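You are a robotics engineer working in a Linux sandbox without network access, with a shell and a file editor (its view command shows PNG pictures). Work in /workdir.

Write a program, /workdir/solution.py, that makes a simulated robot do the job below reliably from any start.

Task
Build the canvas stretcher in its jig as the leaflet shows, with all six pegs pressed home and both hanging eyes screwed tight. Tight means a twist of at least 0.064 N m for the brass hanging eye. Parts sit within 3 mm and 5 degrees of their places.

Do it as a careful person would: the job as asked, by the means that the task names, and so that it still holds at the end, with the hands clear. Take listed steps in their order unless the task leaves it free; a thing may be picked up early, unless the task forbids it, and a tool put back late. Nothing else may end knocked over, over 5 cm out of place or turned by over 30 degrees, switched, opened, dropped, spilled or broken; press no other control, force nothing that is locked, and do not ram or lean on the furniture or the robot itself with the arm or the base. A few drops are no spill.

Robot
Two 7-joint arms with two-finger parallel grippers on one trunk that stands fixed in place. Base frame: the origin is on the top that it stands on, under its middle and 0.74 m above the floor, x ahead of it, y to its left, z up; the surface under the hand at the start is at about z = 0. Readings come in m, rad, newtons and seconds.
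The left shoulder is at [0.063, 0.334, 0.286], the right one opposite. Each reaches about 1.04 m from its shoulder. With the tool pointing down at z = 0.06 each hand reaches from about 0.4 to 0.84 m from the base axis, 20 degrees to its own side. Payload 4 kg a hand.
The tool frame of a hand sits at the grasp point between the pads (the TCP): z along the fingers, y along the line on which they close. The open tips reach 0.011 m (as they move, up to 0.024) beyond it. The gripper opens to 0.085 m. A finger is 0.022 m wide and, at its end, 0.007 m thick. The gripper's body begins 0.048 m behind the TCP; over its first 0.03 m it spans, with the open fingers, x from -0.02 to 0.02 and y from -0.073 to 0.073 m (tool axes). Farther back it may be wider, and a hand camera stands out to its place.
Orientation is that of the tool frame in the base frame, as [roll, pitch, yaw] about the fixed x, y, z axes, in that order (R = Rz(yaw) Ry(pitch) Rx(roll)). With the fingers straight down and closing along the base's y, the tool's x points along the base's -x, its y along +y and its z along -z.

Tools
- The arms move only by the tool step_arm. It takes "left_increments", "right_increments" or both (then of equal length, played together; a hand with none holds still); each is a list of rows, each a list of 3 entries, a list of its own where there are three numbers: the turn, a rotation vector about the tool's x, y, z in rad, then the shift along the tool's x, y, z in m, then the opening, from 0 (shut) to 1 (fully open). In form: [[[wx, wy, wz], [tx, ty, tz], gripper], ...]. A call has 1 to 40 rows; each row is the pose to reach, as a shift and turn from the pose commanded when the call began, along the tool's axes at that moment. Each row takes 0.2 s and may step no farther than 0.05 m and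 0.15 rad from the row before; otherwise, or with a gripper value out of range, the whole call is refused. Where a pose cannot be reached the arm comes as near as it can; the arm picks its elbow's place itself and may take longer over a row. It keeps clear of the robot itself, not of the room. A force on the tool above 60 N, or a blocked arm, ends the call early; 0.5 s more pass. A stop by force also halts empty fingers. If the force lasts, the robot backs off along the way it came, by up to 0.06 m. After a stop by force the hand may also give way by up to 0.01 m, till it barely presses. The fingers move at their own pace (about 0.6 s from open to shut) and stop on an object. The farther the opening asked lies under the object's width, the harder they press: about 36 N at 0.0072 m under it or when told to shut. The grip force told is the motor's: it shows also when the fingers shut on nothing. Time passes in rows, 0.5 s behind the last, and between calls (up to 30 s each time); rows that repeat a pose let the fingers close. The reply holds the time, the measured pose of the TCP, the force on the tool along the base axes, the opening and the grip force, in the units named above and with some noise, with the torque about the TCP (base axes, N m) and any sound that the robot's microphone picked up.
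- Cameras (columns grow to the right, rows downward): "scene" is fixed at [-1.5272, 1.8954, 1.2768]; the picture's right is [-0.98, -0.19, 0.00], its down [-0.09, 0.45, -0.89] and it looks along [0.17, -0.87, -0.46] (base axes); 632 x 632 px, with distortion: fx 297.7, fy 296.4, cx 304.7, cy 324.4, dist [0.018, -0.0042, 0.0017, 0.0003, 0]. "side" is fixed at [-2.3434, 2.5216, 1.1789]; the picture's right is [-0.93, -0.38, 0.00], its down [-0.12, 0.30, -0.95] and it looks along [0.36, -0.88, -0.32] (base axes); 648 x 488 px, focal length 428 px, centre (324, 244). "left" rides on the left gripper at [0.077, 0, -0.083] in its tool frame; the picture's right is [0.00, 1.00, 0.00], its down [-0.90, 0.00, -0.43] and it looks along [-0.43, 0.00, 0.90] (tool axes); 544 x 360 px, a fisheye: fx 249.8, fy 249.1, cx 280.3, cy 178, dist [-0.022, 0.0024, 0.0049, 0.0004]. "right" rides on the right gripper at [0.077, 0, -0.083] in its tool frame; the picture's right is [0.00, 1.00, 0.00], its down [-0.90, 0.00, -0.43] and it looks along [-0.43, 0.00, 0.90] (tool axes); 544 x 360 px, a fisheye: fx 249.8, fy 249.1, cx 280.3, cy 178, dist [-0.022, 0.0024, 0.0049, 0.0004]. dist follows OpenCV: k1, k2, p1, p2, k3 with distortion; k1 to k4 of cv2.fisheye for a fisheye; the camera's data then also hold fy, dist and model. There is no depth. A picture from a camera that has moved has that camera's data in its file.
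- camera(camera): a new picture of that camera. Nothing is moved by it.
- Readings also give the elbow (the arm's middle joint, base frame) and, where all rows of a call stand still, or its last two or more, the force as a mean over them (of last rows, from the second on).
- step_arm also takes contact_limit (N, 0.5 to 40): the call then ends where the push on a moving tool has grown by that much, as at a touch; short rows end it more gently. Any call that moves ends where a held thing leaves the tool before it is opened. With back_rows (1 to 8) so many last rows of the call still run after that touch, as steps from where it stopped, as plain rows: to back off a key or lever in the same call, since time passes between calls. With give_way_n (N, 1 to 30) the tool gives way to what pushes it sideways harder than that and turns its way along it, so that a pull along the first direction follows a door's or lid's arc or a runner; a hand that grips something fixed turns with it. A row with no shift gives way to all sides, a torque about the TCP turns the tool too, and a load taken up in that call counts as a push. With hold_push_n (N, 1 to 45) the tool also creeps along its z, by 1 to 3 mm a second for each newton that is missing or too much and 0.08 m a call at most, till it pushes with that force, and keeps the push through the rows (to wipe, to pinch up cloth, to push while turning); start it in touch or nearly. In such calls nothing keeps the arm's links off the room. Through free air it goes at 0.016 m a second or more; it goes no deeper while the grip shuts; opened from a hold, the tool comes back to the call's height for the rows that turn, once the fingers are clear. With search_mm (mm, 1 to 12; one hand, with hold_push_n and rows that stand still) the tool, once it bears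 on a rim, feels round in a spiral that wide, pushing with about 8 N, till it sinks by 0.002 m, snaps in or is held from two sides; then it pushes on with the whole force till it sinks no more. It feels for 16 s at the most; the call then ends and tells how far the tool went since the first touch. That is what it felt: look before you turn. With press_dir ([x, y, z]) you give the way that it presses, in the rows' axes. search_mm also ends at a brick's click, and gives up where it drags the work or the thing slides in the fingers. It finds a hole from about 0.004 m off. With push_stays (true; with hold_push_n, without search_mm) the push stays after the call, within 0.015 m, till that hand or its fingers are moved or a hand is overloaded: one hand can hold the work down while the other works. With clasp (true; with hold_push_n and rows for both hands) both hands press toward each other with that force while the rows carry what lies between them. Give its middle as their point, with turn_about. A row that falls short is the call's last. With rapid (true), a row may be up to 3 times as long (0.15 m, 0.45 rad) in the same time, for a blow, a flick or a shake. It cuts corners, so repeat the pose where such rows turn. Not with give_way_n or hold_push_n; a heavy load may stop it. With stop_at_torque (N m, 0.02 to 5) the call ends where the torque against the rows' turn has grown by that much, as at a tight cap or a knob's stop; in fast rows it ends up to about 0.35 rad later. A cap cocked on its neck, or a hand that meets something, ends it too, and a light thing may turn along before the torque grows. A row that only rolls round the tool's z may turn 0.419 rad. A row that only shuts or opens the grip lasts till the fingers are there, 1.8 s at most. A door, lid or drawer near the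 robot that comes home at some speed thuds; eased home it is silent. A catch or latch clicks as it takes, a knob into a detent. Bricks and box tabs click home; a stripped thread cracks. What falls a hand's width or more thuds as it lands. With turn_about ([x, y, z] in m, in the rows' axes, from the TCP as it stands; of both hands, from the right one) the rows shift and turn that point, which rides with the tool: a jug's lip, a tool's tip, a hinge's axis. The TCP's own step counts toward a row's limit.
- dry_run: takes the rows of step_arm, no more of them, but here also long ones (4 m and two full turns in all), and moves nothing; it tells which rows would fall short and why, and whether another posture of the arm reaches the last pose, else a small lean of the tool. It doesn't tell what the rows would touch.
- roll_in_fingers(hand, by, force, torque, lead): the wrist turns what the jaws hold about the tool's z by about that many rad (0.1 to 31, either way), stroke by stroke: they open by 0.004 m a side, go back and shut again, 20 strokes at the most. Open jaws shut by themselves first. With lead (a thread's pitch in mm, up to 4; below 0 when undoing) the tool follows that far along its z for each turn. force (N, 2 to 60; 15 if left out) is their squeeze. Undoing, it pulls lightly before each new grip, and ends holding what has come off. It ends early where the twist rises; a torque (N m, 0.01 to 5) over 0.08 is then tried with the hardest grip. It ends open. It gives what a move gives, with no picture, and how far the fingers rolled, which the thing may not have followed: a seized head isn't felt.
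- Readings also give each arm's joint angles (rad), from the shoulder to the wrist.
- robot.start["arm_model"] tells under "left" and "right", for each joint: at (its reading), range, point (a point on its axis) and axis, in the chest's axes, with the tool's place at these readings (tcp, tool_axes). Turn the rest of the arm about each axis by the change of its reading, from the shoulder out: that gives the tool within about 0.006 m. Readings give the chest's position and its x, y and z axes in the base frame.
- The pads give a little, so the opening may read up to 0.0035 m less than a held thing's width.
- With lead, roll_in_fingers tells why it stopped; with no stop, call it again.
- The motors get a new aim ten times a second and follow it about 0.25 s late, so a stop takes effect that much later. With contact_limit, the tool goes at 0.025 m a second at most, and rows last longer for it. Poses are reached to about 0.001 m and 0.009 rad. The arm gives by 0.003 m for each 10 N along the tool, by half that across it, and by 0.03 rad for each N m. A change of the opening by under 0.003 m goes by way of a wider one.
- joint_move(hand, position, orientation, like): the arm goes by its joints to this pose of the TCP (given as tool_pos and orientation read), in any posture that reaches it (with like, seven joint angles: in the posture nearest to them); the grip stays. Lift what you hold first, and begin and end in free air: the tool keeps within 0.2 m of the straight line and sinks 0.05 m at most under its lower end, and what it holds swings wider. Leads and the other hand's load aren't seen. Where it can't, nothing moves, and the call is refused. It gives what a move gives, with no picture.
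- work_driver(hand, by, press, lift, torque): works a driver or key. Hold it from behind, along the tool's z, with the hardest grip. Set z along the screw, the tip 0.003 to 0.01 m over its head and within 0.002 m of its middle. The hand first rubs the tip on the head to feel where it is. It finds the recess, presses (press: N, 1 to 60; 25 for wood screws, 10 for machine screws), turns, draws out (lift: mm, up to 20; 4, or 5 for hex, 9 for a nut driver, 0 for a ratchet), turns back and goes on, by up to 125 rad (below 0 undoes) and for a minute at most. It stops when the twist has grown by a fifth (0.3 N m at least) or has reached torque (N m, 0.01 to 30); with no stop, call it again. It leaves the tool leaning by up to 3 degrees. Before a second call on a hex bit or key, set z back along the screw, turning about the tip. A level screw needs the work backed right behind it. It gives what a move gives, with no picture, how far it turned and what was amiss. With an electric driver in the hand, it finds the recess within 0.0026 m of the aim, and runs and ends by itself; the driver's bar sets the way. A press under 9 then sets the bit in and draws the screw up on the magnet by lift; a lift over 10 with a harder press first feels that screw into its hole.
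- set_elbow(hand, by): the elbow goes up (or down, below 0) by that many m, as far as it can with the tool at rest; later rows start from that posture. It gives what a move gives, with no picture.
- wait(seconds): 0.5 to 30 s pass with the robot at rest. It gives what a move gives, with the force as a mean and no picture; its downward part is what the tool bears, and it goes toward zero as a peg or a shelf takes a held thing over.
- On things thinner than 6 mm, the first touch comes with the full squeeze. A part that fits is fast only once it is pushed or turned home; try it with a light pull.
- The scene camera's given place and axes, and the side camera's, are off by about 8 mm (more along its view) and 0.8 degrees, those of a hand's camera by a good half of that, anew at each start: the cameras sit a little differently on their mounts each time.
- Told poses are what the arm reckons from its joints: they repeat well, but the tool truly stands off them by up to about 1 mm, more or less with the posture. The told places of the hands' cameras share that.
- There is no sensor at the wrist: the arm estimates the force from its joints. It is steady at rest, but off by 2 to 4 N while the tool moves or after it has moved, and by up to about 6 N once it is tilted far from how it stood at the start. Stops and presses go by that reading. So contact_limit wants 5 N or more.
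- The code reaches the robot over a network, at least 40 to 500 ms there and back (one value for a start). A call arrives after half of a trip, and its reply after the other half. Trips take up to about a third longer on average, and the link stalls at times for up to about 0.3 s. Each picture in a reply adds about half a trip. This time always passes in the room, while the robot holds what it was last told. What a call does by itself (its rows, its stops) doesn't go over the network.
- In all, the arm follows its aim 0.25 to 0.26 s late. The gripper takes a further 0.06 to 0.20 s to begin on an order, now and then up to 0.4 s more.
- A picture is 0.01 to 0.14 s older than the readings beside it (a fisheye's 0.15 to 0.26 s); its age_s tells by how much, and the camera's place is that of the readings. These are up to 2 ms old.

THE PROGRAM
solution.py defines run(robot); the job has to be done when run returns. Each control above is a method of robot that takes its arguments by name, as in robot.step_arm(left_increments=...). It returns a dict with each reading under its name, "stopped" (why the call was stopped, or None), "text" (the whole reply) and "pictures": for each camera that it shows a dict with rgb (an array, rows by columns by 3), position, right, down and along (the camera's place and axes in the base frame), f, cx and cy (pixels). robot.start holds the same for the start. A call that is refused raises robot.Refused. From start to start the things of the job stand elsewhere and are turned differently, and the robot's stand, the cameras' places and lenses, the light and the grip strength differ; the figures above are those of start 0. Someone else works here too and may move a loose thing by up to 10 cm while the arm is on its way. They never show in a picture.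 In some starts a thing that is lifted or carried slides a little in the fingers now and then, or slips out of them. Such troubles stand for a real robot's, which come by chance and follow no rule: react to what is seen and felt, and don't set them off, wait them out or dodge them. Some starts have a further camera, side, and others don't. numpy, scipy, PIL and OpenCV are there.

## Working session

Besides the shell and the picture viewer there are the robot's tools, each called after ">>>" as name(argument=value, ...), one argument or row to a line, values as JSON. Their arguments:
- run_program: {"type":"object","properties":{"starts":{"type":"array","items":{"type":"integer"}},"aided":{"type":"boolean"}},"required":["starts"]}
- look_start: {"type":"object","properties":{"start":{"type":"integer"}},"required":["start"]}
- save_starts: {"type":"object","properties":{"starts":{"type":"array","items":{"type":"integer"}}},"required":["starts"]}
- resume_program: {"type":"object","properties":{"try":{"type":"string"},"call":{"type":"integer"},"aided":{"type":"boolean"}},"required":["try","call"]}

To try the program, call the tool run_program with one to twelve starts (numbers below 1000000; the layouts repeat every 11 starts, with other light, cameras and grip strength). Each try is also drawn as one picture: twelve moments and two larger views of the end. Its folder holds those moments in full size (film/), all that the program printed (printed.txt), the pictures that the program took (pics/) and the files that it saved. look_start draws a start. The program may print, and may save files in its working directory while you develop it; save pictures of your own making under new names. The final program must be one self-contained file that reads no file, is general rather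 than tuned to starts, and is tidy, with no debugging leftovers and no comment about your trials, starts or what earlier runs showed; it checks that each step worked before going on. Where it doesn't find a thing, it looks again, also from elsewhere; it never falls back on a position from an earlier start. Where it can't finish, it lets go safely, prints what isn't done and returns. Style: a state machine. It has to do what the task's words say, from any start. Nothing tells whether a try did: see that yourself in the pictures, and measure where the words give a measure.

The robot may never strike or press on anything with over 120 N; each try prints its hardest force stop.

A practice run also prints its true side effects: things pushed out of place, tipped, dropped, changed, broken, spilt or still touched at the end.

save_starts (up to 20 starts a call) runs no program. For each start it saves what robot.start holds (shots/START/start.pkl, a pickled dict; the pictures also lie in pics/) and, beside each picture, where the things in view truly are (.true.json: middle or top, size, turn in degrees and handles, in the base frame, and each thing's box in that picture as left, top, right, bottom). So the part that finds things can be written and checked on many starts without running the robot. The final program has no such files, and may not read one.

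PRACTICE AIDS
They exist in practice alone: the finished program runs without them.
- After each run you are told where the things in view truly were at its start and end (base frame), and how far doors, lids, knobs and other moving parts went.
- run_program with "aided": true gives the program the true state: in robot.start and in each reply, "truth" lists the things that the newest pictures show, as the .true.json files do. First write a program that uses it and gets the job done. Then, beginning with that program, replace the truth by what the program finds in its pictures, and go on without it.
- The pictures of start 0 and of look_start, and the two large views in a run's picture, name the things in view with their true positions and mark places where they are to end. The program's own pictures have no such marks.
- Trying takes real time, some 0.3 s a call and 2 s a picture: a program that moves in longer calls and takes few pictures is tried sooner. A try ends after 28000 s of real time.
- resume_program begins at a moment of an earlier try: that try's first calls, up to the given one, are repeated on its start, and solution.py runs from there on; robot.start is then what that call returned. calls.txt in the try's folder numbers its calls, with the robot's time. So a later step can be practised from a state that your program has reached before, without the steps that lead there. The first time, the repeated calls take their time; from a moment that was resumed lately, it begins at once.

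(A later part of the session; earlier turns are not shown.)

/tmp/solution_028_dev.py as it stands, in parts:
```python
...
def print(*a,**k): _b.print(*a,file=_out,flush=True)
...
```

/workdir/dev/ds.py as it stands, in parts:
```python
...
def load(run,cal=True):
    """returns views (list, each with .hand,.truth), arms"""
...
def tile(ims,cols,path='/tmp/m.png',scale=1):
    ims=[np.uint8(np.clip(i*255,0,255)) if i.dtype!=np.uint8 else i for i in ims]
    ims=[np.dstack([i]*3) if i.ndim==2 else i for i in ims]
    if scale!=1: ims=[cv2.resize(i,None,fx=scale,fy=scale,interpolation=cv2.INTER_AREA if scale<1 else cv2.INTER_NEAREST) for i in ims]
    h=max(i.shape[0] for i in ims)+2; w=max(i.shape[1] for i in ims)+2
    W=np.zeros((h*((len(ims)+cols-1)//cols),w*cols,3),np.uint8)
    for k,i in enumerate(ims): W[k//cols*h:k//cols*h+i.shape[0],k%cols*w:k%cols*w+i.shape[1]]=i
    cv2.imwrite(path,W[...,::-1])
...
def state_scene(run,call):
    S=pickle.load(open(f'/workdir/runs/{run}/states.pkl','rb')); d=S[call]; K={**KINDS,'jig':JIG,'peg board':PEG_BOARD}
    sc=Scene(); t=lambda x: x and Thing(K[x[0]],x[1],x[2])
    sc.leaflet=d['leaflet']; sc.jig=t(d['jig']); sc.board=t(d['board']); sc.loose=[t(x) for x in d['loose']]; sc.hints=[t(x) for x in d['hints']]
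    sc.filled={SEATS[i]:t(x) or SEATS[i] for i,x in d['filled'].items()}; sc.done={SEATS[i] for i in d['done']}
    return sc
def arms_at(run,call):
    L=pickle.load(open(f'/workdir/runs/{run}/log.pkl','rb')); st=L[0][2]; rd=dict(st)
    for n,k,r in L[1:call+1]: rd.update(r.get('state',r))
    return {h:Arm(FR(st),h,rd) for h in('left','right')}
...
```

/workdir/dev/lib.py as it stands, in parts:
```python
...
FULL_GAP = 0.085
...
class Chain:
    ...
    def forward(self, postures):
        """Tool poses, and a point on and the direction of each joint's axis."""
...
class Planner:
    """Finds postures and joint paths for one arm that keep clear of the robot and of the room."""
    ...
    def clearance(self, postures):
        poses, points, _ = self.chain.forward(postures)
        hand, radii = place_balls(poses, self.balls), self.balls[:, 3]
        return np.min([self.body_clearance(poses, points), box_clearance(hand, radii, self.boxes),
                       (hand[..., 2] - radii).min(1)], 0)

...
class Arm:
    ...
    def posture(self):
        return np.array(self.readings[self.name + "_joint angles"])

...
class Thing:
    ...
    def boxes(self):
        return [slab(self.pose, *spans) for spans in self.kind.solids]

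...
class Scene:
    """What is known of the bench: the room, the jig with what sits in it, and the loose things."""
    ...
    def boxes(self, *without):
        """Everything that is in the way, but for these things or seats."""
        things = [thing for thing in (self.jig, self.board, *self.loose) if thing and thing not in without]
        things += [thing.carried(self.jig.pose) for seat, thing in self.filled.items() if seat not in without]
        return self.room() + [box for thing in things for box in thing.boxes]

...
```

>>> run_program(
  starts=[76,77,78,79,80,81,82,83,84,85,86,87],
)

```text
start 76: the program ran to its end; ended at 1763 s after 779 calls; force stops 0; side effects: none; picture: runs/029_start76/film.png
truly, at the start (base frame, m): long stretcher bar middle [0.347, 0.41, 0.014], turned -22.0 degrees; long stretcher bar middle [0.375, 0.289, 0.015], turned 1.0 degrees; narrow cross brace middle [0.471, 0.245, 0.015], turned -2.0 degrees; short stretcher bar middle [0.319, -0.278, 0.015], turned 2.0 degrees; short stretcher bar middle [0.321, -0.34, 0.015], turned 2.0 degrees; wooden peg middle [0.076, -0.24, 0.014], turned 25.0 degrees; wooden peg middle [0.43, -0.391, 0.023], turned -41.0 degrees; wooden peg middle [0.284, -0.519, 0.008], turned 169.0 degrees; wooden peg middle [0.536, -0.406, 0.014], turned 33.0 degrees; wooden peg middle [0.391, -0.557, 0.014], turned 32.0 degrees; wooden peg middle [0.147, -0.288, 0.014], turned 126.0 degrees; brass hanging eye middle [0.176, -0.46, 0.004], turned -95.0 degrees; brass hanging eye middle [0.205, -0.556, 0.004], turned 142.0 degrees; stretcher jig middle [0.303, -0.06, 0.013], turned -90.0 degrees; stretcher leaflet middle [0.602, -0.05, 0.133], turned -90.0 degrees; peg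 board middle [0.322, -0.375, 0.013], turned -88.0 degrees
truly, at the end (base frame, m): long stretcher bar middle [0.402, -0.06, 0.026], turned -90.0 degrees; long stretcher bar middle [0.205, -0.06, 0.026], turned -90.0 degrees; narrow cross brace middle [0.303, -0.06, 0.026], turned 0.0 degrees; short stretcher bar middle [0.304, -0.196, 0.026], turned 0.0 degrees; short stretcher bar middle [0.303, 0.076, 0.026], turned 180.0 degrees; wooden peg middle [0.402, -0.197, 0.033], turned -91.0 degrees; wooden peg middle [0.205, -0.196, 0.033], turned -102.0 degrees; wooden peg middle [0.402, -0.06, 0.033], turned 56.0 degrees; wooden peg middle [0.204, 0.077, 0.033], turned 73.0 degrees; wooden peg middle [0.205, -0.06, 0.033], turned -175.0 degrees; brass hanging eye middle [0.303, 0.076, 0.041], turned -59.0 degrees; brass hanging eye middle [0.304, -0.196, 0.041], turned 160.0 degrees; stretcher jig middle [0.303, -0.06, 0.013], turned -90.0 degrees; bar board middle [0.375, 0.289, 0.003], turned -89.0 degrees; stretcher leaflet middle [0.602, -0.05, 0.133], turned -90.0 degrees; peg board middle [0.322, -0.375, 0.013], turned -88.0 degrees
done 13/13 t=1762 174:the peg is not where it was seen; 412:no peg is to be seen; 492:the peg is not where it was seen; 493:no peg is to be seen

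start 77: the program ran to its end; ended at 1380 s after 602 calls; force stops 0; side effects: none; picture: runs/029_start77/film.png
truly, at the start (base frame, m): long stretcher bar middle [0.3, 0.3, 0.015], turned 1.0 degrees; long stretcher bar middle [0.496, 0.398, 0.009], turned 171.0 degrees; narrow cross brace middle [0.303, 0.172, 0.015], turned 1.0 degrees; short stretcher bar middle [0.303, -0.288, 0.015], turned 0.0 degrees; short stretcher bar middle [0.303, -0.35, 0.015], turned 0.0 degrees; wooden peg middle [0.091, -0.511, 0.014], turned 125.0 degrees; wooden peg middle [0.3, -0.52, 0.014], turned -136.0 degrees; wooden peg middle [0.539, -0.311, 0.014], turned 165.0 degrees; wooden peg middle [0.44, -0.48, 0.014], turned -91.0 degrees; wooden peg middle [0.478, -0.482, 0.008], turned 97.0 degrees; wooden peg middle [0.481, -0.545, 0.014], turned -2.0 degrees; brass hanging eye middle [0.477, -0.406, 0.004], turned 168.0 degrees; brass hanging eye middle [0.157, -0.25, 0.004], turned -17.0 degrees; stretcher jig middle [0.303, -0.06, 0.013], turned -90.0 degrees; stretcher leaflet middle [0.593, -0.06, 0.133], turned -90.0 degrees; peg board middle [0.303, -0.385, 0.013], turned -90.0 degrees
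truly, at the end (base frame, m): long stretcher bar middle [0.205, -0.06, 0.026], turned 90.0 degrees; long stretcher bar middle [0.401, -0.06, 0.026], turned 90.0 degrees; narrow cross brace middle [0.303, -0.06, 0.026], turned 0.0 degrees; short stretcher bar middle [0.303, 0.077, 0.026], turned 180.0 degrees; short stretcher bar middle [0.304, -0.196, 0.026], turned 0.0 degrees; wooden peg middle [0.205, -0.06, 0.033], turned -59.0 degrees; wooden peg middle [0.401, -0.06, 0.033], turned -176.0 degrees; wooden peg middle [0.205, 0.077, 0.033], turned -136.0 degrees; wooden peg middle [0.205, -0.196, 0.033], turned 71.0 degrees; wooden peg middle [0.402, -0.197, 0.033], turned -62.0 degrees; wooden peg middle [0.401, 0.076, 0.033], turned -1.0 degrees; brass hanging eye middle [0.303, 0.077, 0.041], turned -159.0 degrees; brass hanging eye middle [0.304, -0.196, 0.041], turned 121.0 degrees; stretcher jig middle [0.303, -0.06, 0.013], turned -90.0 degrees; bar board middle [0.302, 0.236, 0.003], turned -89.0 degrees; stretcher leaflet middle [0.593, -0.06, 0.133], turned -90.0 degrees
truly, parts that move: white picture box right side turns from 90 (shut) to 0 (open) degrees: 0 at the start, 0 to 0 on the way, 0 at the end; white picture box front wall turns from 90 (shut) to 0 (open) degrees: -0 at the start, -0 to -0 on the way, -0 at the end; white picture box inner wall turns from 90 (shut) to 0 (open) degrees: 0 at the start, 0 to 0 on the way, 0 at the end
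done 13/13 t=1379

start 78: the program ran to its end; ended at 1652 s after 777 calls; force stops 0; side effects: none; picture: runs/029_start78/film.png
truly, at the start (base frame, m): long stretcher bar middle [0.32, 0.349, 0.015], turned 25.0 degrees; long stretcher bar middle [0.339, 0.252, 0.015], turned 6.0 degrees; narrow cross brace middle [0.221, 0.17, 0.015], turned -172.0 degrees; short stretcher bar middle [0.353, -0.288, 0.015], turned 0.0 degrees; short stretcher bar middle [0.353, -0.35, 0.015], turned 0.0 degrees; wooden peg middle [0.459, -0.609, 0.014], turned -57.0 degrees; wooden peg middle [0.374, -0.395, 0.024], turned 110.0 degrees; wooden peg middle [0.362, -0.571, 0.014], turned -78.0 degrees; wooden peg middle [0.17, -0.558, 0.014], turned -53.0 degrees; wooden peg middle [0.183, -0.392, 0.014], turned 118.0 degrees; wooden peg middle [0.49, -0.453, 0.014], turned -103.0 degrees; brass hanging eye middle [0.483, -0.513, 0.008], turned 117.0 degrees; brass hanging eye middle [0.489, -0.282, 0.006], turned 119.0 degrees; stretcher jig middle [0.353, -0.06, 0.013], turned -90.0 degrees; stretcher leaflet middle [0.648, -0.033, 0.133], turned -91.0 degrees; peg board middle [0.353, -0.385, 0.013], turned -90.0 degrees
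truly, at the end (base frame, m): long stretcher bar middle [0.452, -0.061, 0.026], turned -90.0 degrees; long stretcher bar middle [0.255, -0.06, 0.026], turned -90.0 degrees; narrow cross brace middle [0.353, -0.06, 0.026], turned 180.0 degrees; short stretcher bar middle [0.354, -0.197, 0.026], turned 0.0 degrees; short stretcher bar middle [0.353, 0.076, 0.026], turned 180.0 degrees; wooden peg middle [0.254, 0.077, 0.033], turned 22.0 degrees; wooden peg middle [0.452, -0.197, 0.033], turned 99.0 degrees; wooden peg middle [0.255, -0.196, 0.033], turned -98.0 degrees; wooden peg middle [0.451, 0.076, 0.033], turned -53.0 degrees; wooden peg middle [0.452, -0.061, 0.033], turned 140.0 degrees; wooden peg middle [0.255, -0.06, 0.033], turned -5.0 degrees; brass hanging eye middle [0.353, 0.076, 0.041], turned -179.0 degrees; brass hanging eye middle [0.354, -0.197, 0.041], turned 159.0 degrees; stretcher jig middle [0.353, -0.06, 0.013], turned -90.0 degrees; bar board middle [0.339, 0.252, 0.003], turned -84.0 degrees; stretcher leaflet middle [0.648, -0.033, 0.133], turned -91.0 degrees
done 13/13 t=1652 142:stopped (right hand): the held thing left the tool; 326:the peg is not where it was seen

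start 79: the program ran to its end; ended at 1116 s after 570 calls; force stops 0; side effects: none; picture: runs/029_start79/film.png
truly, at the start (base frame, m): long stretcher bar middle [0.4, 0.399, 0.009], turned 1.0 degrees; long stretcher bar middle [0.348, 0.235, 0.015], turned 2.0 degrees; narrow cross brace middle [0.386, 0.192, 0.015], turned -179.0 degrees; short stretcher bar middle [0.353, -0.288, 0.015], turned 0.0 degrees; short stretcher bar middle [0.353, -0.35, 0.015], turned 0.0 degrees; wooden peg middle [0.377, -0.528, 0.007], turned 160.0 degrees; wooden peg middle [0.477, -0.394, 0.02], turned -73.0 degrees; wooden peg middle [0.179, -0.215, 0.014], turned -106.0 degrees; wooden peg middle [0.15, -0.317, 0.014], turned -95.0 degrees; wooden peg middle [0.414, -0.577, 0.014], turned 127.0 degrees; wooden peg middle [0.521, -0.47, 0.014], turned -74.0 degrees; brass hanging eye middle [0.308, -0.475, 0.028], turned 102.0 degrees; brass hanging eye middle [0.482, -0.251, 0.005], turned 110.0 degrees; stretcher jig middle [0.353, -0.06, 0.013], turned -90.0 degrees; peg board middle [0.353, -0.385, 0.013], turned -90.0 degrees; stretcher leaflet middle [0.648, -0.069, 0.133], turned -91.0 degrees
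truly, at the end (base frame, m): long stretcher bar middle [0.452, -0.061, 0.026], turned -90.0 degrees; long stretcher bar middle [0.255, -0.061, 0.026], turned -90.0 degrees; narrow cross brace middle [0.353, -0.061, 0.026], turned -180.0 degrees; short stretcher bar middle [0.353, 0.076, 0.026], turned -180.0 degrees; short stretcher bar middle [0.354, -0.197, 0.026], turned 0.0 degrees; wooden peg middle [0.254, 0.076, 0.033], turned 25.0 degrees; wooden peg middle [0.256, -0.197, 0.033], turned -146.0 degrees; wooden peg middle [0.255, -0.061, 0.033], turned -15.0 degrees; wooden peg middle [0.452, -0.061, 0.033], turned 130.0 degrees; wooden peg middle [0.451, 0.076, 0.033], turned -51.0 degrees; brass hanging eye middle [0.353, 0.076, 0.041], turned -99.0 degrees; brass hanging eye middle [0.354, -0.197, 0.041], turned 163.0 degrees; stretcher jig middle [0.353, -0.061, 0.013], turned -90.0 degrees; bar board middle [0.348, 0.235, 0.003], turned -88.0 degrees; stretcher leaflet middle [0.648, -0.069, 0.133], turned -91.0 degrees; peg board middle [0.353, -0.385, 0.013], turned -90.0 degrees
truly, parts that move: white picture box inner wall turns from 90 (shut) to 0 (open) degrees: 0 at the start, 0 to 0 on the way, 0 at the end
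done 13/13 t=1116

start 80: the program ran to its end; ended at 1197 s after 623 calls; force stops 0; side effects: none; picture: runs/029_start80/film.png
truly, at the start (base frame, m): long stretcher bar middle [0.4, 0.423, 0.012], turned -17.0 degrees; long stretcher bar middle [0.428, 0.274, 0.015], turned 2.0 degrees; narrow cross brace middle [0.43, 0.21, 0.015], turned 2.0 degrees; short stretcher bar middle [0.353, -0.288, 0.015], turned 0.0 degrees; short stretcher bar middle [0.33, -0.353, 0.015], turned -173.0 degrees; wooden peg middle [0.624, -0.383, 0.014], turned -143.0 degrees; wooden peg middle [0.568, -0.436, 0.014], turned 114.0 degrees; wooden peg middle [0.335, -0.597, 0.014], turned -145.0 degrees; wooden peg middle [0.466, -0.456, 0.02], turned -63.0 degrees; wooden peg middle [0.518, -0.153, 0.014], turned 75.0 degrees; wooden peg middle [0.467, -0.36, 0.02], turned 7.0 degrees; brass hanging eye middle [0.216, -0.478, 0.005], turned -167.0 degrees; brass hanging eye middle [0.489, -0.496, 0.006], turned -95.0 degrees; stretcher jig middle [0.353, -0.06, 0.013], turned -90.0 degrees; peg board middle [0.353, -0.385, 0.013], turned -90.0 degrees; stretcher leaflet middle [0.643, -0.06, 0.133], turned -90.0 degrees
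truly, at the end (base frame, m): long stretcher bar middle [0.451, -0.061, 0.026], turned -90.0 degrees; long stretcher bar middle [0.254, -0.06, 0.026], turned -90.0 degrees; narrow cross brace middle [0.353, -0.06, 0.026], turned 0.0 degrees; short stretcher bar middle [0.353, 0.076, 0.026], turned 180.0 degrees; short stretcher bar middle [0.352, -0.197, 0.026], turned 180.0 degrees; wooden peg middle [0.451, -0.061, 0.033], turned 154.0 degrees; wooden peg middle [0.254, 0.077, 0.033], turned 19.0 degrees; wooden peg middle [0.254, -0.06, 0.033], turned 77.0 degrees; wooden peg middle [0.254, -0.196, 0.033], turned 135.0 degrees; wooden peg middle [0.451, 0.076, 0.033], turned 8.0 degrees; brass hanging eye middle [0.352, -0.197, 0.041], turned 40.0 degrees; brass hanging eye middle [0.353, 0.076, 0.041], turned -160.0 degrees; stretcher jig middle [0.353, -0.06, 0.013], turned -90.0 degrees; bar board middle [0.428, 0.274, 0.003], turned -88.0 degrees; stretcher leaflet middle [0.643, -0.06, 0.133], turned -90.0 degrees
truly, parts that move: white picture box inner wall turns from 90 (shut) to 0 (open) degrees: 0 at the start, 0 to 0 on the way, 0 at the end; white picture box front wall turns from 90 (shut) to 0 (open) degrees: -0 at the start, -0 to -0 on the way, -0 at the end
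done 13/13 t=1196 292:the peg is no longer where it was

start 81: the program ran to its end; ended at 1547 s after 757 calls; force stops 0; side effects: none; picture: runs/029_start81/film.png
truly, at the start (base frame, m): long stretcher bar middle [0.43, 0.322, 0.015], turned 175.0 degrees; long stretcher bar middle [0.36, 0.237, 0.015], turned 0.0 degrees; narrow cross brace middle [0.36, 0.173, 0.015], turned 0.0 degrees; short stretcher bar middle [0.353, -0.288, 0.015], turned 0.0 degrees; short stretcher bar middle [0.353, -0.35, 0.015], turned 0.0 degrees; wooden peg middle [0.616, -0.341, 0.014], turned -134.0 degrees; wooden peg middle [0.373, -0.565, 0.014], turned -95.0 degrees; wooden peg middle [0.165, -0.318, 0.014], turned 144.0 degrees; wooden peg middle [0.253, -0.518, 0.014], turned -116.0 degrees; wooden peg middle [0.418, -0.565, 0.014], turned 9.0 degrees; wooden peg middle [0.325, -0.389, 0.02], turned -25.0 degrees; brass hanging eye middle [0.519, -0.472, 0.004], turned -91.0 degrees; brass hanging eye middle [0.453, -0.518, 0.006], turned -75.0 degrees; stretcher jig middle [0.353, -0.06, 0.013], turned -90.0 degrees; peg board middle [0.353, -0.385, 0.013], turned -90.0 degrees; stretcher leaflet middle [0.645, -0.089, 0.133], turned -90.0 degrees
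truly, at the end (base frame, m): long stretcher bar middle [0.451, -0.06, 0.026], turned 90.0 degrees; long stretcher bar middle [0.254, -0.059, 0.026], turned -90.0 degrees; narrow cross brace middle [0.353, -0.06, 0.026], turned 0.0 degrees; short stretcher bar middle [0.353, 0.077, 0.026], turned 180.0 degrees; short stretcher bar middle [0.352, -0.196, 0.026], turned 0.0 degrees; wooden peg middle [0.451, -0.06, 0.033], turned -155.0 degrees; wooden peg middle [0.254, -0.059, 0.033], turned -35.0 degrees; wooden peg middle [0.254, -0.196, 0.033], turned -102.0 degrees; wooden peg middle [0.254, 0.077, 0.033], turned 14.0 degrees; brass hanging eye middle [0.353, 0.077, 0.041], turned 0.0 degrees; brass hanging eye middle [0.352, -0.196, 0.041], turned -180.0 degrees; stretcher jig middle [0.353, -0.06, 0.013], turned -90.0 degrees; bar board middle [0.36, 0.237, 0.003], turned -90.0 degrees; stretcher leaflet middle [0.645, -0.089, 0.133], turned -90.0 degrees; peg board middle [0.353, -0.385, 0.013], turned -90.0 degrees
truly, parts that move: white picture box front wall turns from 90 (shut) to 0 (open) degrees: -0 at the start, -0 to -0 on the way, -0 at the end; white picture box inner wall turns from 90 (shut) to 0 (open) degrees: 0 at the start, 0 to 0 on the way, 0 at the end
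done 13/13 t=1546 318:the peg is no longer where it was; 433:no peg is to be seen; 635:the fingers missed the eye

start 82: the program ran to its end; ended at 1518 s after 816 calls; force stops 0; side effects: none; picture: runs/029_start82/film.png
truly, at the start (base frame, m): long stretcher bar middle [0.36, 0.42, 0.014], turned -32.0 degrees; long stretcher bar middle [0.362, 0.301, 0.015], turned -6.0 degrees; narrow cross brace middle [0.225, 0.216, 0.015], turned -8.0 degrees; short stretcher bar middle [0.303, -0.288, 0.015], turned 0.0 degrees; short stretcher bar middle [0.303, -0.35, 0.015], turned 0.0 degrees; wooden peg middle [0.204, -0.519, 0.014], turned -60.0 degrees; wooden peg middle [0.254, -0.507, 0.023], turned -75.0 degrees; wooden peg middle [0.456, -0.488, 0.008], turned -82.0 degrees; wooden peg middle [0.44, -0.423, 0.014], turned 80.0 degrees; wooden peg middle [0.4, -0.594, 0.014], turned 100.0 degrees; wooden peg middle [0.195, -0.392, 0.02], turned -60.0 degrees; brass hanging eye middle [0.174, -0.262, 0.008], turned -93.0 degrees; brass hanging eye middle [0.421, -0.311, 0.01], turned -77.0 degrees; peg board middle [0.303, -0.385, 0.013], turned -90.0 degrees; stretcher jig middle [0.303, -0.06, 0.013], turned -90.0 degrees; stretcher leaflet middle [0.595, -0.104, 0.133], turned -90.0 degrees
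truly, at the end (base frame, m): long stretcher bar middle [0.402, -0.06, 0.026], turned -90.0 degrees; long stretcher bar middle [0.205, -0.06, 0.026], turned 90.0 degrees; narrow cross brace middle [0.303, -0.06, 0.026], turned 0.0 degrees; short stretcher bar middle [0.303, -0.197, 0.026], turned 0.0 degrees; short stretcher bar middle [0.303, 0.076, 0.026], turned 0.0 degrees; wooden peg middle [0.402, 0.076, 0.033], turned -59.0 degrees; wooden peg middle [0.205, 0.077, 0.033], turned -19.0 degrees; wooden peg middle [0.205, -0.196, 0.033], turned 53.0 degrees; wooden peg middle [0.402, -0.197, 0.033], turned 52.0 degrees; wooden peg middle [0.402, -0.06, 0.033], turned 90.0 degrees; wooden peg middle [0.205, -0.06, 0.033], turned 100.0 degrees; brass hanging eye middle [0.303, -0.197, 0.041], turned 160.0 degrees; brass hanging eye middle [0.303, 0.076, 0.041], turned -179.0 degrees; stretcher jig middle [0.303, -0.06, 0.013], turned -90.0 degrees; bar board middle [0.362, 0.301, 0.003], turned -96.0 degrees; stretcher leaflet middle [0.595, -0.104, 0.133], turned -90.0 degrees
truly, parts that move: white picture box inner wall turns from 90 (shut) to 0 (open) degrees: 0 at the start, 0 to 0 on the way, 0 at the end; white picture box front wall turns from 90 (shut) to 0 (open) degrees: -0 at the start, -0 to -0 on the way, -0 at the end
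done 13/13 t=1517 106:the right arm cannot get there; 375:the peg is not where it was seen; 619:the fingers missed the eye; 636:the fingers missed the eye

start 83: the program ran to its end; ended at 1200 s after 587 calls; force stops 0; side effects: none; picture: runs/029_start83/film.png
truly, at the start (base frame, m): long stretcher bar middle [0.328, 0.403, 0.012], turned -23.0 degrees; long stretcher bar middle [0.315, 0.242, 0.015], turned -3.0 degrees; narrow cross brace middle [0.312, 0.178, 0.015], turned -3.0 degrees; short stretcher bar middle [0.353, -0.288, 0.015], turned 0.0 degrees; short stretcher bar middle [0.353, -0.35, 0.015], turned 0.0 degrees; wooden peg middle [0.521, -0.343, 0.014], turned -137.0 degrees; wooden peg middle [0.433, -0.546, 0.014], turned 92.0 degrees; wooden peg middle [0.174, -0.211, 0.014], turned -35.0 degrees; wooden peg middle [0.274, -0.536, 0.014], turned -38.0 degrees; wooden peg middle [0.516, -0.301, 0.014], turned 132.0 degrees; wooden peg middle [0.328, -0.537, 0.008], turned -177.0 degrees; brass hanging eye middle [0.221, -0.507, 0.009], turned -12.0 degrees; brass hanging eye middle [0.517, -0.142, 0.004], turned 159.0 degrees; peg board middle [0.353, -0.385, 0.013], turned -90.0 degrees; stretcher jig middle [0.353, -0.06, 0.013], turned -90.0 degrees; stretcher leaflet middle [0.65, -0.087, 0.133], turned -90.0 degrees
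truly, at the end (base frame, m): long stretcher bar middle [0.451, -0.061, 0.026], turned -90.0 degrees; long stretcher bar middle [0.255, -0.06, 0.026], turned -90.0 degrees; narrow cross brace middle [0.353, -0.06, 0.026], turned 0.0 degrees; short stretcher bar middle [0.353, -0.196, 0.026], turned 0.0 degrees; short stretcher bar middle [0.353, 0.076, 0.026], turned 180.0 degrees; wooden peg middle [0.255, -0.06, 0.033], turned -175.0 degrees; wooden peg middle [0.451, -0.061, 0.033], turned -92.0 degrees; wooden peg middle [0.255, -0.196, 0.033], turned -169.0 degrees; wooden peg middle [0.255, 0.077, 0.033], turned -146.0 degrees; wooden peg middle [0.452, -0.197, 0.033], turned -13.0 degrees; brass hanging eye middle [0.353, 0.076, 0.041], turned 42.0 degrees; brass hanging eye middle [0.353, -0.196, 0.041], turned -180.0 degrees; stretcher jig middle [0.353, -0.06, 0.013], turned -90.0 degrees; bar board middle [0.315, 0.242, 0.003], turned -93.0 degrees; stretcher leaflet middle [0.65, -0.087, 0.133], turned -90.0 degrees
done 13/13 t=1199

start 84: the program ran to its end; ended at 1247 s after 544 calls; force stops 0; side effects: none; picture: runs/029_start84/film.png
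truly, at the start (base frame, m): long stretcher bar middle [0.367, 0.319, 0.015], turned -7.0 degrees; long stretcher bar middle [0.359, 0.256, 0.015], turned -7.0 degrees; narrow cross brace middle [0.351, 0.192, 0.015], turned -7.0 degrees; short stretcher bar middle [0.353, -0.288, 0.015], turned 0.0 degrees; short stretcher bar middle [0.34, -0.345, 0.015], turned 0.0 degrees; wooden peg middle [0.15, -0.324, 0.014], turned -129.0 degrees; wooden peg middle [0.351, -0.55, 0.014], turned -3.0 degrees; wooden peg middle [0.164, -0.224, 0.014], turned 175.0 degrees; wooden peg middle [0.151, -0.414, 0.008], turned -74.0 degrees; wooden peg middle [0.648, -0.333, 0.014], turned -170.0 degrees; wooden peg middle [0.4, -0.586, 0.014], turned 91.0 degrees; brass hanging eye middle [0.457, -0.392, 0.01], turned 79.0 degrees; brass hanging eye middle [0.236, -0.542, 0.004], turned -135.0 degrees; stretcher jig middle [0.353, -0.06, 0.013], turned -90.0 degrees; peg board middle [0.353, -0.385, 0.013], turned -90.0 degrees; stretcher leaflet middle [0.643, -0.06, 0.133], turned -90.0 degrees
truly, at the end (base frame, m): long stretcher bar middle [0.451, -0.06, 0.026], turned -90.0 degrees; long stretcher bar middle [0.254, -0.06, 0.026], turned -90.0 degrees; narrow cross brace middle [0.353, -0.06, 0.026], turned 0.0 degrees; short stretcher bar middle [0.353, 0.076, 0.026], turned 180.0 degrees; short stretcher bar middle [0.353, -0.196, 0.026], turned 0.0 degrees; wooden peg middle [0.451, -0.06, 0.033], turned -169.0 degrees; wooden peg middle [0.254, -0.06, 0.033], turned 137.0 degrees; wooden peg middle [0.254, -0.196, 0.033], turned 134.0 degrees; wooden peg middle [0.254, 0.077, 0.033], turned -8.0 degrees; wooden peg middle [0.451, 0.076, 0.033], turned -169.0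 degrees; brass hanging eye middle [0.353, 0.076, 0.041], turned -174.0 degrees; brass hanging eye middle [0.353, -0.196, 0.041], turned -179.0 degrees; stretcher jig middle [0.353, -0.06, 0.013], turned -90.0 degrees; bar board middle [0.359, 0.256, 0.003], turned -97.0 degrees; stretcher leaflet middle [0.643, -0.06, 0.133], turned -90.0 degrees
truly, parts that move: white picture box inner wall turns from 90 (shut) to 0 (open) degrees: 0 at the start, 0 to 0 on the way, 0 at the end; white picture box right side turns from 90 (shut) to 0 (open) degrees: 0 at the start, 0 to 0 on the way, 0 at the end; white picture box lid turns from 90 (shut) to 0 (open) degrees: 0 at the start, 0 to 0 on the way, 0 at the end; white picture box back wall turns from 90 (shut) to 0 (open) degrees: -0 at the start, -0 to -0 on the way, -0 at the end
done 13/13 t=1246

start 85: the program ran to its end; ended at 1483 s after 708 calls; force stops 0; side effects: none; picture: runs/029_start85/film.png
truly, at the start (base frame, m): long stretcher bar middle [0.361, 0.314, 0.015], turned 9.0 degrees; long stretcher bar middle [0.308, 0.234, 0.015], turned -3.0 degrees; narrow cross brace middle [0.306, 0.17, 0.015], turned -3.0 degrees; short stretcher bar middle [0.303, -0.288, 0.015], turned 0.0 degrees; short stretcher bar middle [0.303, -0.35, 0.015], turned 0.0 degrees; wooden peg middle [0.459, -0.311, 0.014], turned -60.0 degrees; wooden peg middle [0.297, -0.39, 0.02], turned 173.0 degrees; wooden peg middle [0.359, -0.548, 0.014], turned 26.0 degrees; wooden peg middle [0.541, -0.439, 0.014], turned -114.0 degrees; wooden peg middle [0.167, -0.409, 0.01], turned -99.0 degrees; wooden peg middle [0.493, -0.381, 0.014], turned 82.0 degrees; brass hanging eye middle [0.123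, -0.465, 0.004], turned 163.0 degrees; brass hanging eye middle [0.136, -0.336, 0.004], turned -175.0 degrees; stretcher leaflet middle [0.598, -0.108, 0.133], turned -89.0 degrees; stretcher jig middle [0.303, -0.06, 0.013], turned -90.0 degrees; peg board middle [0.303, -0.385, 0.013], turned -90.0 degrees
truly, at the end (base frame, m): long stretcher bar middle [0.205, -0.059, 0.026], turned 90.0 degrees; long stretcher bar middle [0.402, -0.06, 0.026], turned -90.0 degrees; narrow cross brace middle [0.303, -0.06, 0.026], turned 0.0 degrees; short stretcher bar middle [0.303, -0.196, 0.026], turned 0.0 degrees; short stretcher bar middle [0.304, 0.077, 0.026], turned 180.0 degrees; wooden peg middle [0.205, -0.059, 0.033], turned 33.0 degrees; wooden peg middle [0.205, 0.077, 0.033], turned -128.0 degrees; wooden peg middle [0.402, -0.197, 0.033], turned 143.0 degrees; wooden peg middle [0.402, -0.06, 0.033], turned -47.0 degrees; wooden peg middle [0.205, -0.196, 0.033], turned 10.0 degrees; wooden peg middle [0.402, 0.076, 0.033], turned 179.0 degrees; brass hanging eye middle [0.303, -0.196, 0.041], turned 19.0 degrees; brass hanging eye middle [0.304, 0.077, 0.041], turned 20.0 degrees; stretcher jig middle [0.303, -0.06, 0.013], turned -90.0 degrees; bar board middle [0.308, 0.234, 0.003], turned -93.0 degrees; stretcher leaflet middle [0.598, -0.108, 0.133], turned -89.0 degrees
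truly, parts that move: white picture box right side turns from 90 (shut) to 0 (open) degrees: 0 at the start, 0 to 0 on the way, 0 at the end; white picture box lid turns from 90 (shut) to 0 (open) degrees: 0 at the start, 0 to 0 on the way, 0 at the end
done 13/13 t=1483 22:stopped (right hand): the arm was blocked (hand on; 165:the brace did not come up

start 86: the program ran to its end; ended at 1208 s after 632 calls; force stops 0; side effects: none; picture: runs/029_start86/film.png
truly, at the start (base frame, m): long stretcher bar middle [0.313, 0.403, 0.013], turned 46.0 degrees; long stretcher bar middle [0.353, 0.25, 0.015], turned 4.0 degrees; narrow cross brace middle [0.293, 0.182, 0.015], turned -174.0 degrees; short stretcher bar middle [0.353, -0.288, 0.015], turned 0.0 degrees; short stretcher bar middle [0.353, -0.35, 0.015], turned 0.0 degrees; wooden peg middle [0.215, -0.369, 0.014], turned 47.0 degrees; wooden peg middle [0.242, -0.547, 0.014], turned 20.0 degrees; wooden peg middle [0.567, -0.354, 0.014], turned 30.0 degrees; wooden peg middle [0.303, -0.575, 0.014], turned -116.0 degrees; wooden peg middle [0.181, -0.439, 0.014], turned 40.0 degrees; wooden peg middle [0.644, -0.375, 0.014], turned -4.0 degrees; brass hanging eye middle [0.202, -0.316, 0.004], turned -104.0 degrees; brass hanging eye middle [0.31, -0.518, 0.005], turned 77.0 degrees; stretcher leaflet middle [0.649, -0.037, 0.133], turned -91.0 degrees; stretcher jig middle [0.353, -0.06, 0.013], turned -90.0 degrees; peg board middle [0.353, -0.385, 0.013], turned -90.0 degrees
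truly, at the end (base frame, m): long stretcher bar middle [0.452, -0.06, 0.026], turned -90.0 degrees; long stretcher bar middle [0.255, -0.06, 0.026], turned -90.0 degrees; narrow cross brace middle [0.353, -0.06, 0.026], turned -180.0 degrees; short stretcher bar middle [0.354, -0.196, 0.026], turned 0.0 degrees; short stretcher bar middle [0.353, 0.077, 0.026], turned 180.0 degrees; wooden peg middle [0.255, -0.196, 0.033], turned 47.0 degrees; wooden peg middle [0.452, -0.197, 0.033], turned 48.0 degrees; wooden peg middle [0.255, -0.06, 0.033], turned 69.0 degrees; wooden peg middle [0.452, -0.06, 0.033], turned 24.0 degrees; wooden peg middle [0.255, 0.077, 0.033], turned -159.0 degrees; wooden peg middle [0.452, 0.076, 0.033], turned -22.0 degrees; brass hanging eye middle [0.353, 0.077, 0.041], turned 0.0 degrees; brass hanging eye middle [0.354, -0.196, 0.041], turned 161.0 degrees; stretcher jig middle [0.353, -0.06, 0.013], turned -90.0 degrees; bar board middle [0.353, 0.25, 0.003], turned -86.0 degrees; stretcher leaflet middle [0.649, -0.037, 0.133], turned -91.0 degrees
truly, parts that move: white picture box inner wall turns from 90 (shut) to 0 (open) degrees: 0 at the start, 0 to 0 on the way, 0 at the end; white picture box front wall turns from 90 (shut) to 0 (open) degrees: -0 at the start, -0 to -0 on the way, -0 at the end
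done 13/13 t=1208

start 87: the program ran to its end; ended at 1456 s after 759 calls; force stops 0; side effects: none; picture: runs/029_start87/film.png
truly, at the start (base frame, m): long stretcher bar middle [0.347, 0.411, 0.014], turned -22.0 degrees; long stretcher bar middle [0.375, 0.29, 0.015], turned 1.0 degrees; narrow cross brace middle [0.47, 0.245, 0.015], turned -2.0 degrees; short stretcher bar middle [0.32, -0.278, 0.015], turned 2.0 degrees; short stretcher bar middle [0.321, -0.34, 0.015], turned 2.0 degrees; wooden peg middle [0.076, -0.24, 0.014], turned 25.0 degrees; wooden peg middle [0.43, -0.39, 0.023], turned -41.0 degrees; wooden peg middle [0.284, -0.519, 0.008], turned 169.0 degrees; wooden peg middle [0.536, -0.406, 0.014], turned 33.0 degrees; wooden peg middle [0.391, -0.557, 0.014], turned 32.0 degrees; wooden peg middle [0.147, -0.288, 0.014], turned 126.0 degrees; brass hanging eye middle [0.176, -0.46, 0.004], turned -95.0 degrees; brass hanging eye middle [0.205, -0.556, 0.004], turned 142.0 degrees; stretcher jig middle [0.303, -0.06, 0.013], turned -90.0 degrees; stretcher leaflet middle [0.602, -0.05, 0.133], turned -90.0 degrees; peg board middle [0.323, -0.375, 0.013], turned -88.0 degrees
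truly, at the end (base frame, m): long stretcher bar middle [0.401, -0.06, 0.026], turned -90.0 degrees; long stretcher bar middle [0.205, -0.059, 0.026], turned -90.0 degrees; narrow cross brace middle [0.303, -0.06, 0.026], turned 0.0 degrees; short stretcher bar middle [0.303, 0.077, 0.026], turned 180.0 degrees; short stretcher bar middle [0.303, -0.196, 0.026], turned 0.0 degrees; wooden peg middle [0.402, -0.197, 0.033], turned -78.0 degrees; wooden peg middle [0.205, -0.196, 0.033], turned -116.0 degrees; wooden peg middle [0.401, -0.06, 0.033], turned 61.0 degrees; wooden peg middle [0.205, 0.077, 0.033], turned 51.0 degrees; wooden peg middle [0.205, -0.059, 0.033], turned -175.0 degrees; brass hanging eye middle [0.303, -0.196, 0.041], turned -18.0 degrees; brass hanging eye middle [0.303, 0.077, 0.041], turned -119.0 degrees; stretcher jig middle [0.303, -0.06, 0.013], turned -90.0 degrees; bar board middle [0.375, 0.29, 0.003], turned -89.0 degrees; stretcher leaflet middle [0.602, -0.05, 0.133], turned -90.0 degrees; peg board middle [0.323, -0.375, 0.013], turned -88.0 degrees
truly, parts that move: white picture box inner wall turns from 90 (shut) to 0 (open) degrees: 0 at the start, 0 to 0 on the way, 0 at the end; white picture box right front ear turns from 90 (shut) to 0 (open) degrees: 0 at the start, 0 to 0 on the way, 0 at the end; white picture box right side turns from 90 (shut) to 0 (open) degrees: 0 at the start, 0 to 0 on the way, 0 at the end; white picture box front wall turns from 90 (shut) to 0 (open) degrees: -0 at the start, -0 to -0 on the way, -0 at the end; white picture box wall top turns from 90 (shut) to 0 (open) degrees: 0 at the start, 0 to 0 on the way, 0 at the end; white picture box left side turns from 90 (shut) to 0 (open)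 degrees: 0 at the start, 0 to 0 on the way, 0 at the end; white picture box left front ear turns from 90 (shut) to 0 (open) degrees: 0 at the start, 0 to 0 on the way, 0 at the end
done 13/13 t=1456 221:the peg is not where it was seen; 474:no peg is to be seen
```

```bash
cd /workdir && cat > /tmp/last.py <<'E'
import sys,glob,cv2,numpy as np
from ds import tile
ims=[]
for s in sys.argv[2:]:
    f=sorted(glob.glob(f'/workdir/runs/{sys.argv[1]}_start{s}/pics/*.png'))
    ims.append(cv2.putText(cv2.imread(f[-1])[...,::-1].copy(),s,(5,25),0,0.9,(255,255,0),2))
tile(ims,3)
E
ls runs/029_start76/pics | tail -3; dev/py /tmp/last.py 029 76 79 80 81 83 84 87; grep -a -n -B12 -A12 "TROUBLE stopped (right hand): the arm was blocked" runs/029_start85/out.txt | cut -c1-260
```

```text
838_right.png
841_right.json
841_right.png
10-  #13 camera l pic 3
11-  #14 joint_move l  t 33.1 [0.2813, 0.0283, 0.1766] F [0.7, 2.0, 2.3] M [-0.3, 0.02, 0.18] gap 0.0852 0.1
12-  #16 camera l pic 4
13-  #17 joint_move l  t 37.5 [0.3295, 0.2372, 0.1922] F [2.4, 0.6, -1.0] M [-0.1, 0.34, 0.02] gap 0.0852 0.0
14-  #19 camera l pic 5
15-  #20 joint_move l  t 43.7 [0.2492, 0.5505, 0.2] F [0.7, -1.2, -0.5] M [0.18, 0.09, -0.07] gap 0.0852 0.1
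16-  #21 step_arm r  t 44.6 [0.391, -0.5881, 0.351] F [0.7, -0.9, 0.1] M [0.08, 0.08, -0.03] gap 0.0852 0.1
17-  #22 joint_move r  t 46.0 [0.3997, -0.5735, 0.323] F [-1.0, -0.8, 1.5] M [0.08, -0.15, 0.0] gap 0.0852 0.0
18-     >> the right wrist leant on something, up to 24 N
19-     >> stops so far: 1
20-     >> stopped (right hand): the arm was blocked (hand on something outside); the commanded pose is now the measured one
21-survey: stopped (right hand): the arm was blocked (hand on something outside); the commanded pose is now the measured one
22:!! TROUBLE stopped (right hand): the arm was blocked (hand on something outside); the commanded pose is now the measured one
23-== recover t 46.0 call 22 right seat None
24-== survey t 46.0 call 22 right seat None
25-  #23 joint_move r  t 48.1 [0.3425, -0.4624, 0.2888] F [-0.6, -0.6, 0.3] M [0.02, -0.01, 0.0] gap 0.0852 0.1
26-     >> stops so far: 1
27-  #24 joint_move r  t 49.9 [0.4486, -0.5108, 0.1921] F [0.3, -0.6, 0.6] M [-0.06, 0.12, -0.1] gap 0.0852 0.1
28-     >> stops so far: 1
29-     >> stops so far: 1
30-  #26 camera r pic 6
31-  #27 joint_move r  t 54.3 [0.5501, -0.4204, 0.193] F [0.0, -0.4, 0.8] M [-0.12, 0.14, -0.09] gap 0.0852 0.0
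32-     >> stops so far: 1
33-     >> stops so far: 1
34-  #29 camera r pic 7
```

View /tmp/m.png

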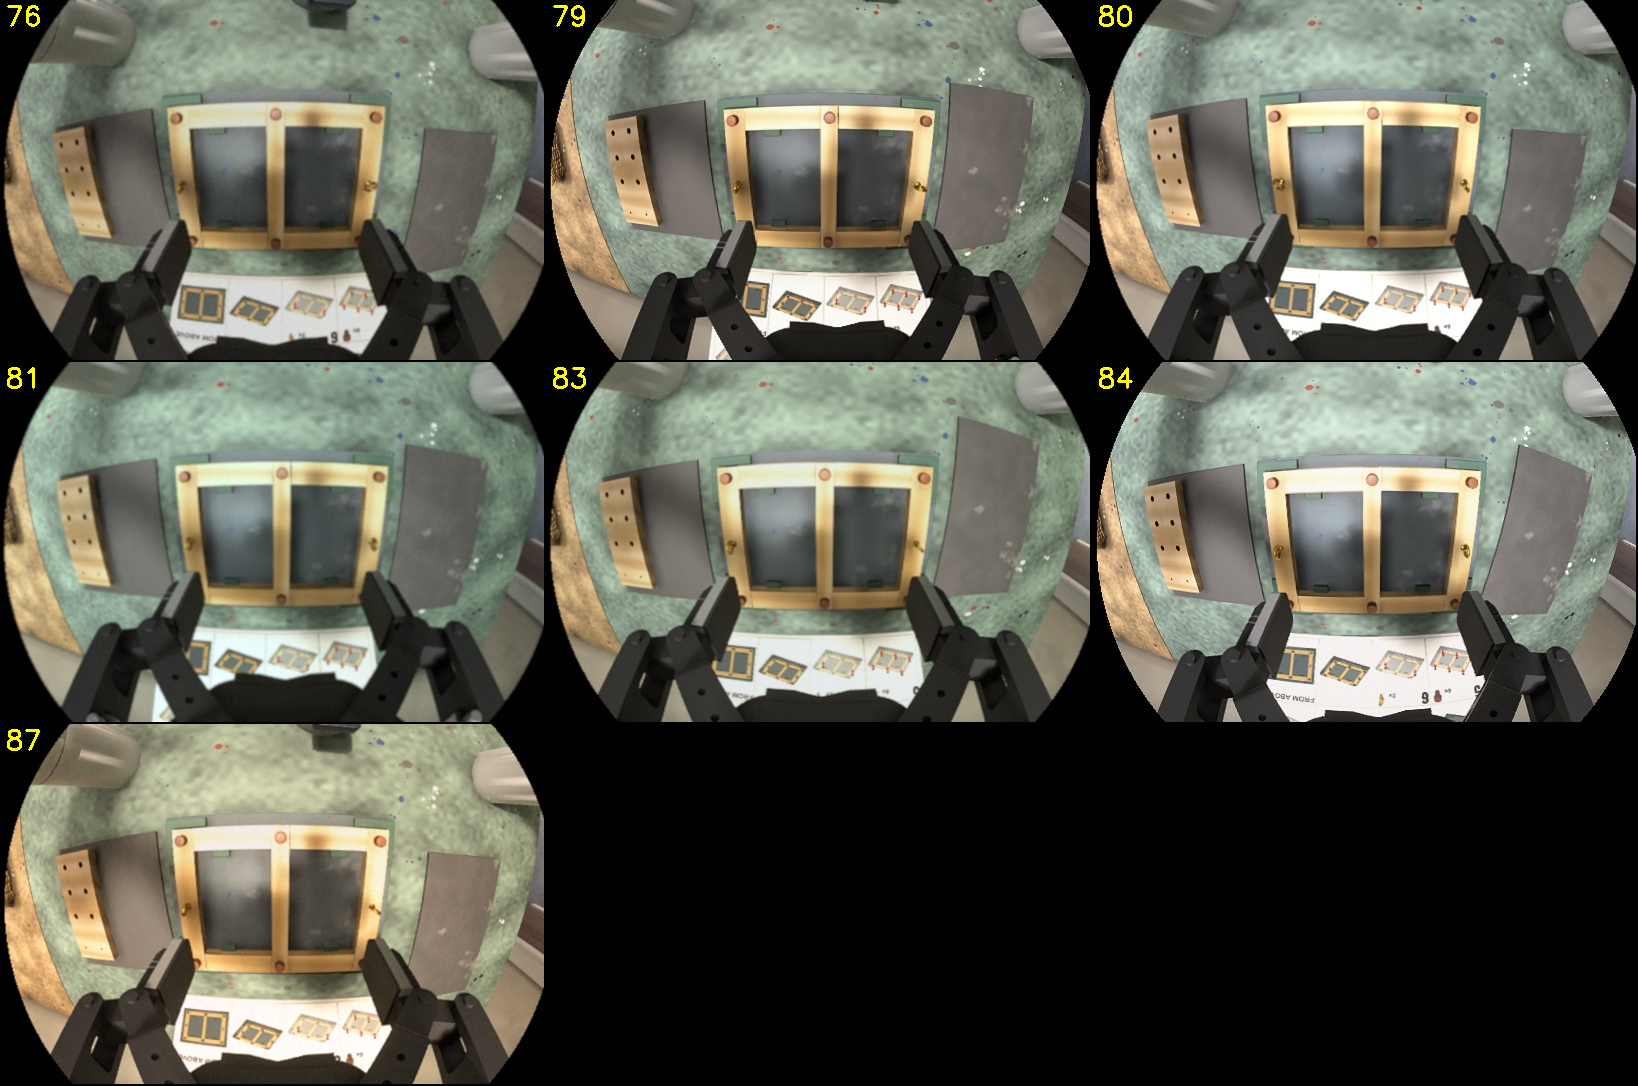

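```bash
cd /workdir && grep -a -l "leant on\|was blocked\|struck\|bumped" runs/0[12]*/out.txt | while read f; do echo $f $(grep -a -h "leant on\|struck\|bumped" $f | head -3 | cut -c1-100); done; cat > /tmp/b1.py <<'E'
from ds import *
run='029_start85'
L=pickle.load(open(f'/workdir/runs/{run}/log.pkl','rb'))
print(L[22][1]); print(L[22][2]['text'])
S=pickle.load(open(f'/workdir/runs/{run}/states.pkl','rb')); sc=state_scene(run,min(S)); print(sc.leaflet.round(3))
a0=arms_at(run,21); a1=arms_at(run,22)
for a in (a0,a1):
    r=a['right']; poses,points,_=r.chain.forward(r.posture); print(r.posture.round(2)); print(points[0].round(3)); print(poses[0].round(2))
    s2=Scene(); s2.leaflet=sc.leaflet
    pl=Planner(r,a['left'],s2.boxes(),FULL_GAP); print('clearance',pl.clearance(r.posture[None]))
E
dev/py /tmp/b1.py
```

```text
runs/029_start85/out.txt >> the right wrist leant on something, up to 24 N
{'hand': 'right', 'position': [0.39966125598828306, -0.48, 0.18830460854596587], 'like': [-0.20473170352436432, 0.29871166536352817, 0.2681677094353721, 1.9301176822659978, -0.09241497488258513, 0.9325852080894095, -2.6242662369070446], 'orientation': [3.141592653589793, -0.008726646259971549, 3.141592653589793]}
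time_s: 46.0
left_tool_pos: [0.2496, 0.5504, 0.2]
left_orientation: [3.142, -0.003, -2.093]
left_ft_force: [0.2, -0.4, -0.1]
left_moment: [0.21, 0.08, -0.05]
left_finger_gap: 0.0852
left_grip_force: 0.0
left_joint angles: [0.347, 0.482, 1.667, 2.161, -0.543, 1.101, -2.59]
left_elbow: [0.2531, 0.273, 0.656]
right_tool_pos: [0.3997, -0.5735, 0.323]
right_orientation: [-3.142, 0.0, 3.141]
right_ft_force: [-1.0, -0.8, 1.5]
right_moment: [0.08, -0.15, 0.0]
right_finger_gap: 0.0852
right_grip_force: 0.0
right_joint angles: [-0.365, 0.265, 0.347, 1.508, -0.091, 1.384, -2.424]
right_elbow: [0.163, -0.3749, 0.6909]
the right wrist leant on something, up to 24 N
chest position: [-0.0001, -0.0001, 0.2858]
chest axes: [[1.0, 0.0, 0.0], [0.0, 1.0, 0.0], [0.0, 0.0, 1.0]]
stops so far: 1
stopped (right hand): the arm was blocked (hand on something outside); the commanded pose is now the measured one
[[ 1.     0.     0.     0.498]
 [ 0.     1.     0.    -0.099]
 [ 0.     0.     1.     0.   ]
 [ 0.     0.     0.     1.   ]]
[-0.4   0.26  0.36  1.43 -0.09  1.47 -2.38]
[[ 0.06  -0.33   0.158]
 [ 0.058 -0.335  0.286]
 [ 0.105 -0.362  0.489]
 [ 0.159 -0.378  0.692]
 [ 0.314 -0.516  0.671]
 [ 0.391 -0.588  0.66 ]
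 [ 0.391 -0.588  0.493]]
[[-1.   -0.    0.    0.39]
 [-0.    1.    0.   -0.59]
 [-0.    0.   -1.    0.35]
 [ 0.    0.    0.    1.  ]]
clearance [0.03445386]
[-0.36  0.26  0.35  1.51 -0.09  1.38 -2.42]
[[ 0.06  -0.33   0.158]
 [ 0.058 -0.335  0.286]
 [ 0.107 -0.361  0.489]
 [ 0.163 -0.376  0.691]
 [ 0.321 -0.505  0.652]
 [ 0.4   -0.574  0.633]
 [ 0.4   -0.574  0.465]]
[[-1.    0.    0.    0.4 ]
 [ 0.    1.   -0.   -0.57]
 [-0.   -0.   -1.    0.32]
 [ 0.    0.    0.    1.  ]]
clearance [0.02532776]
```

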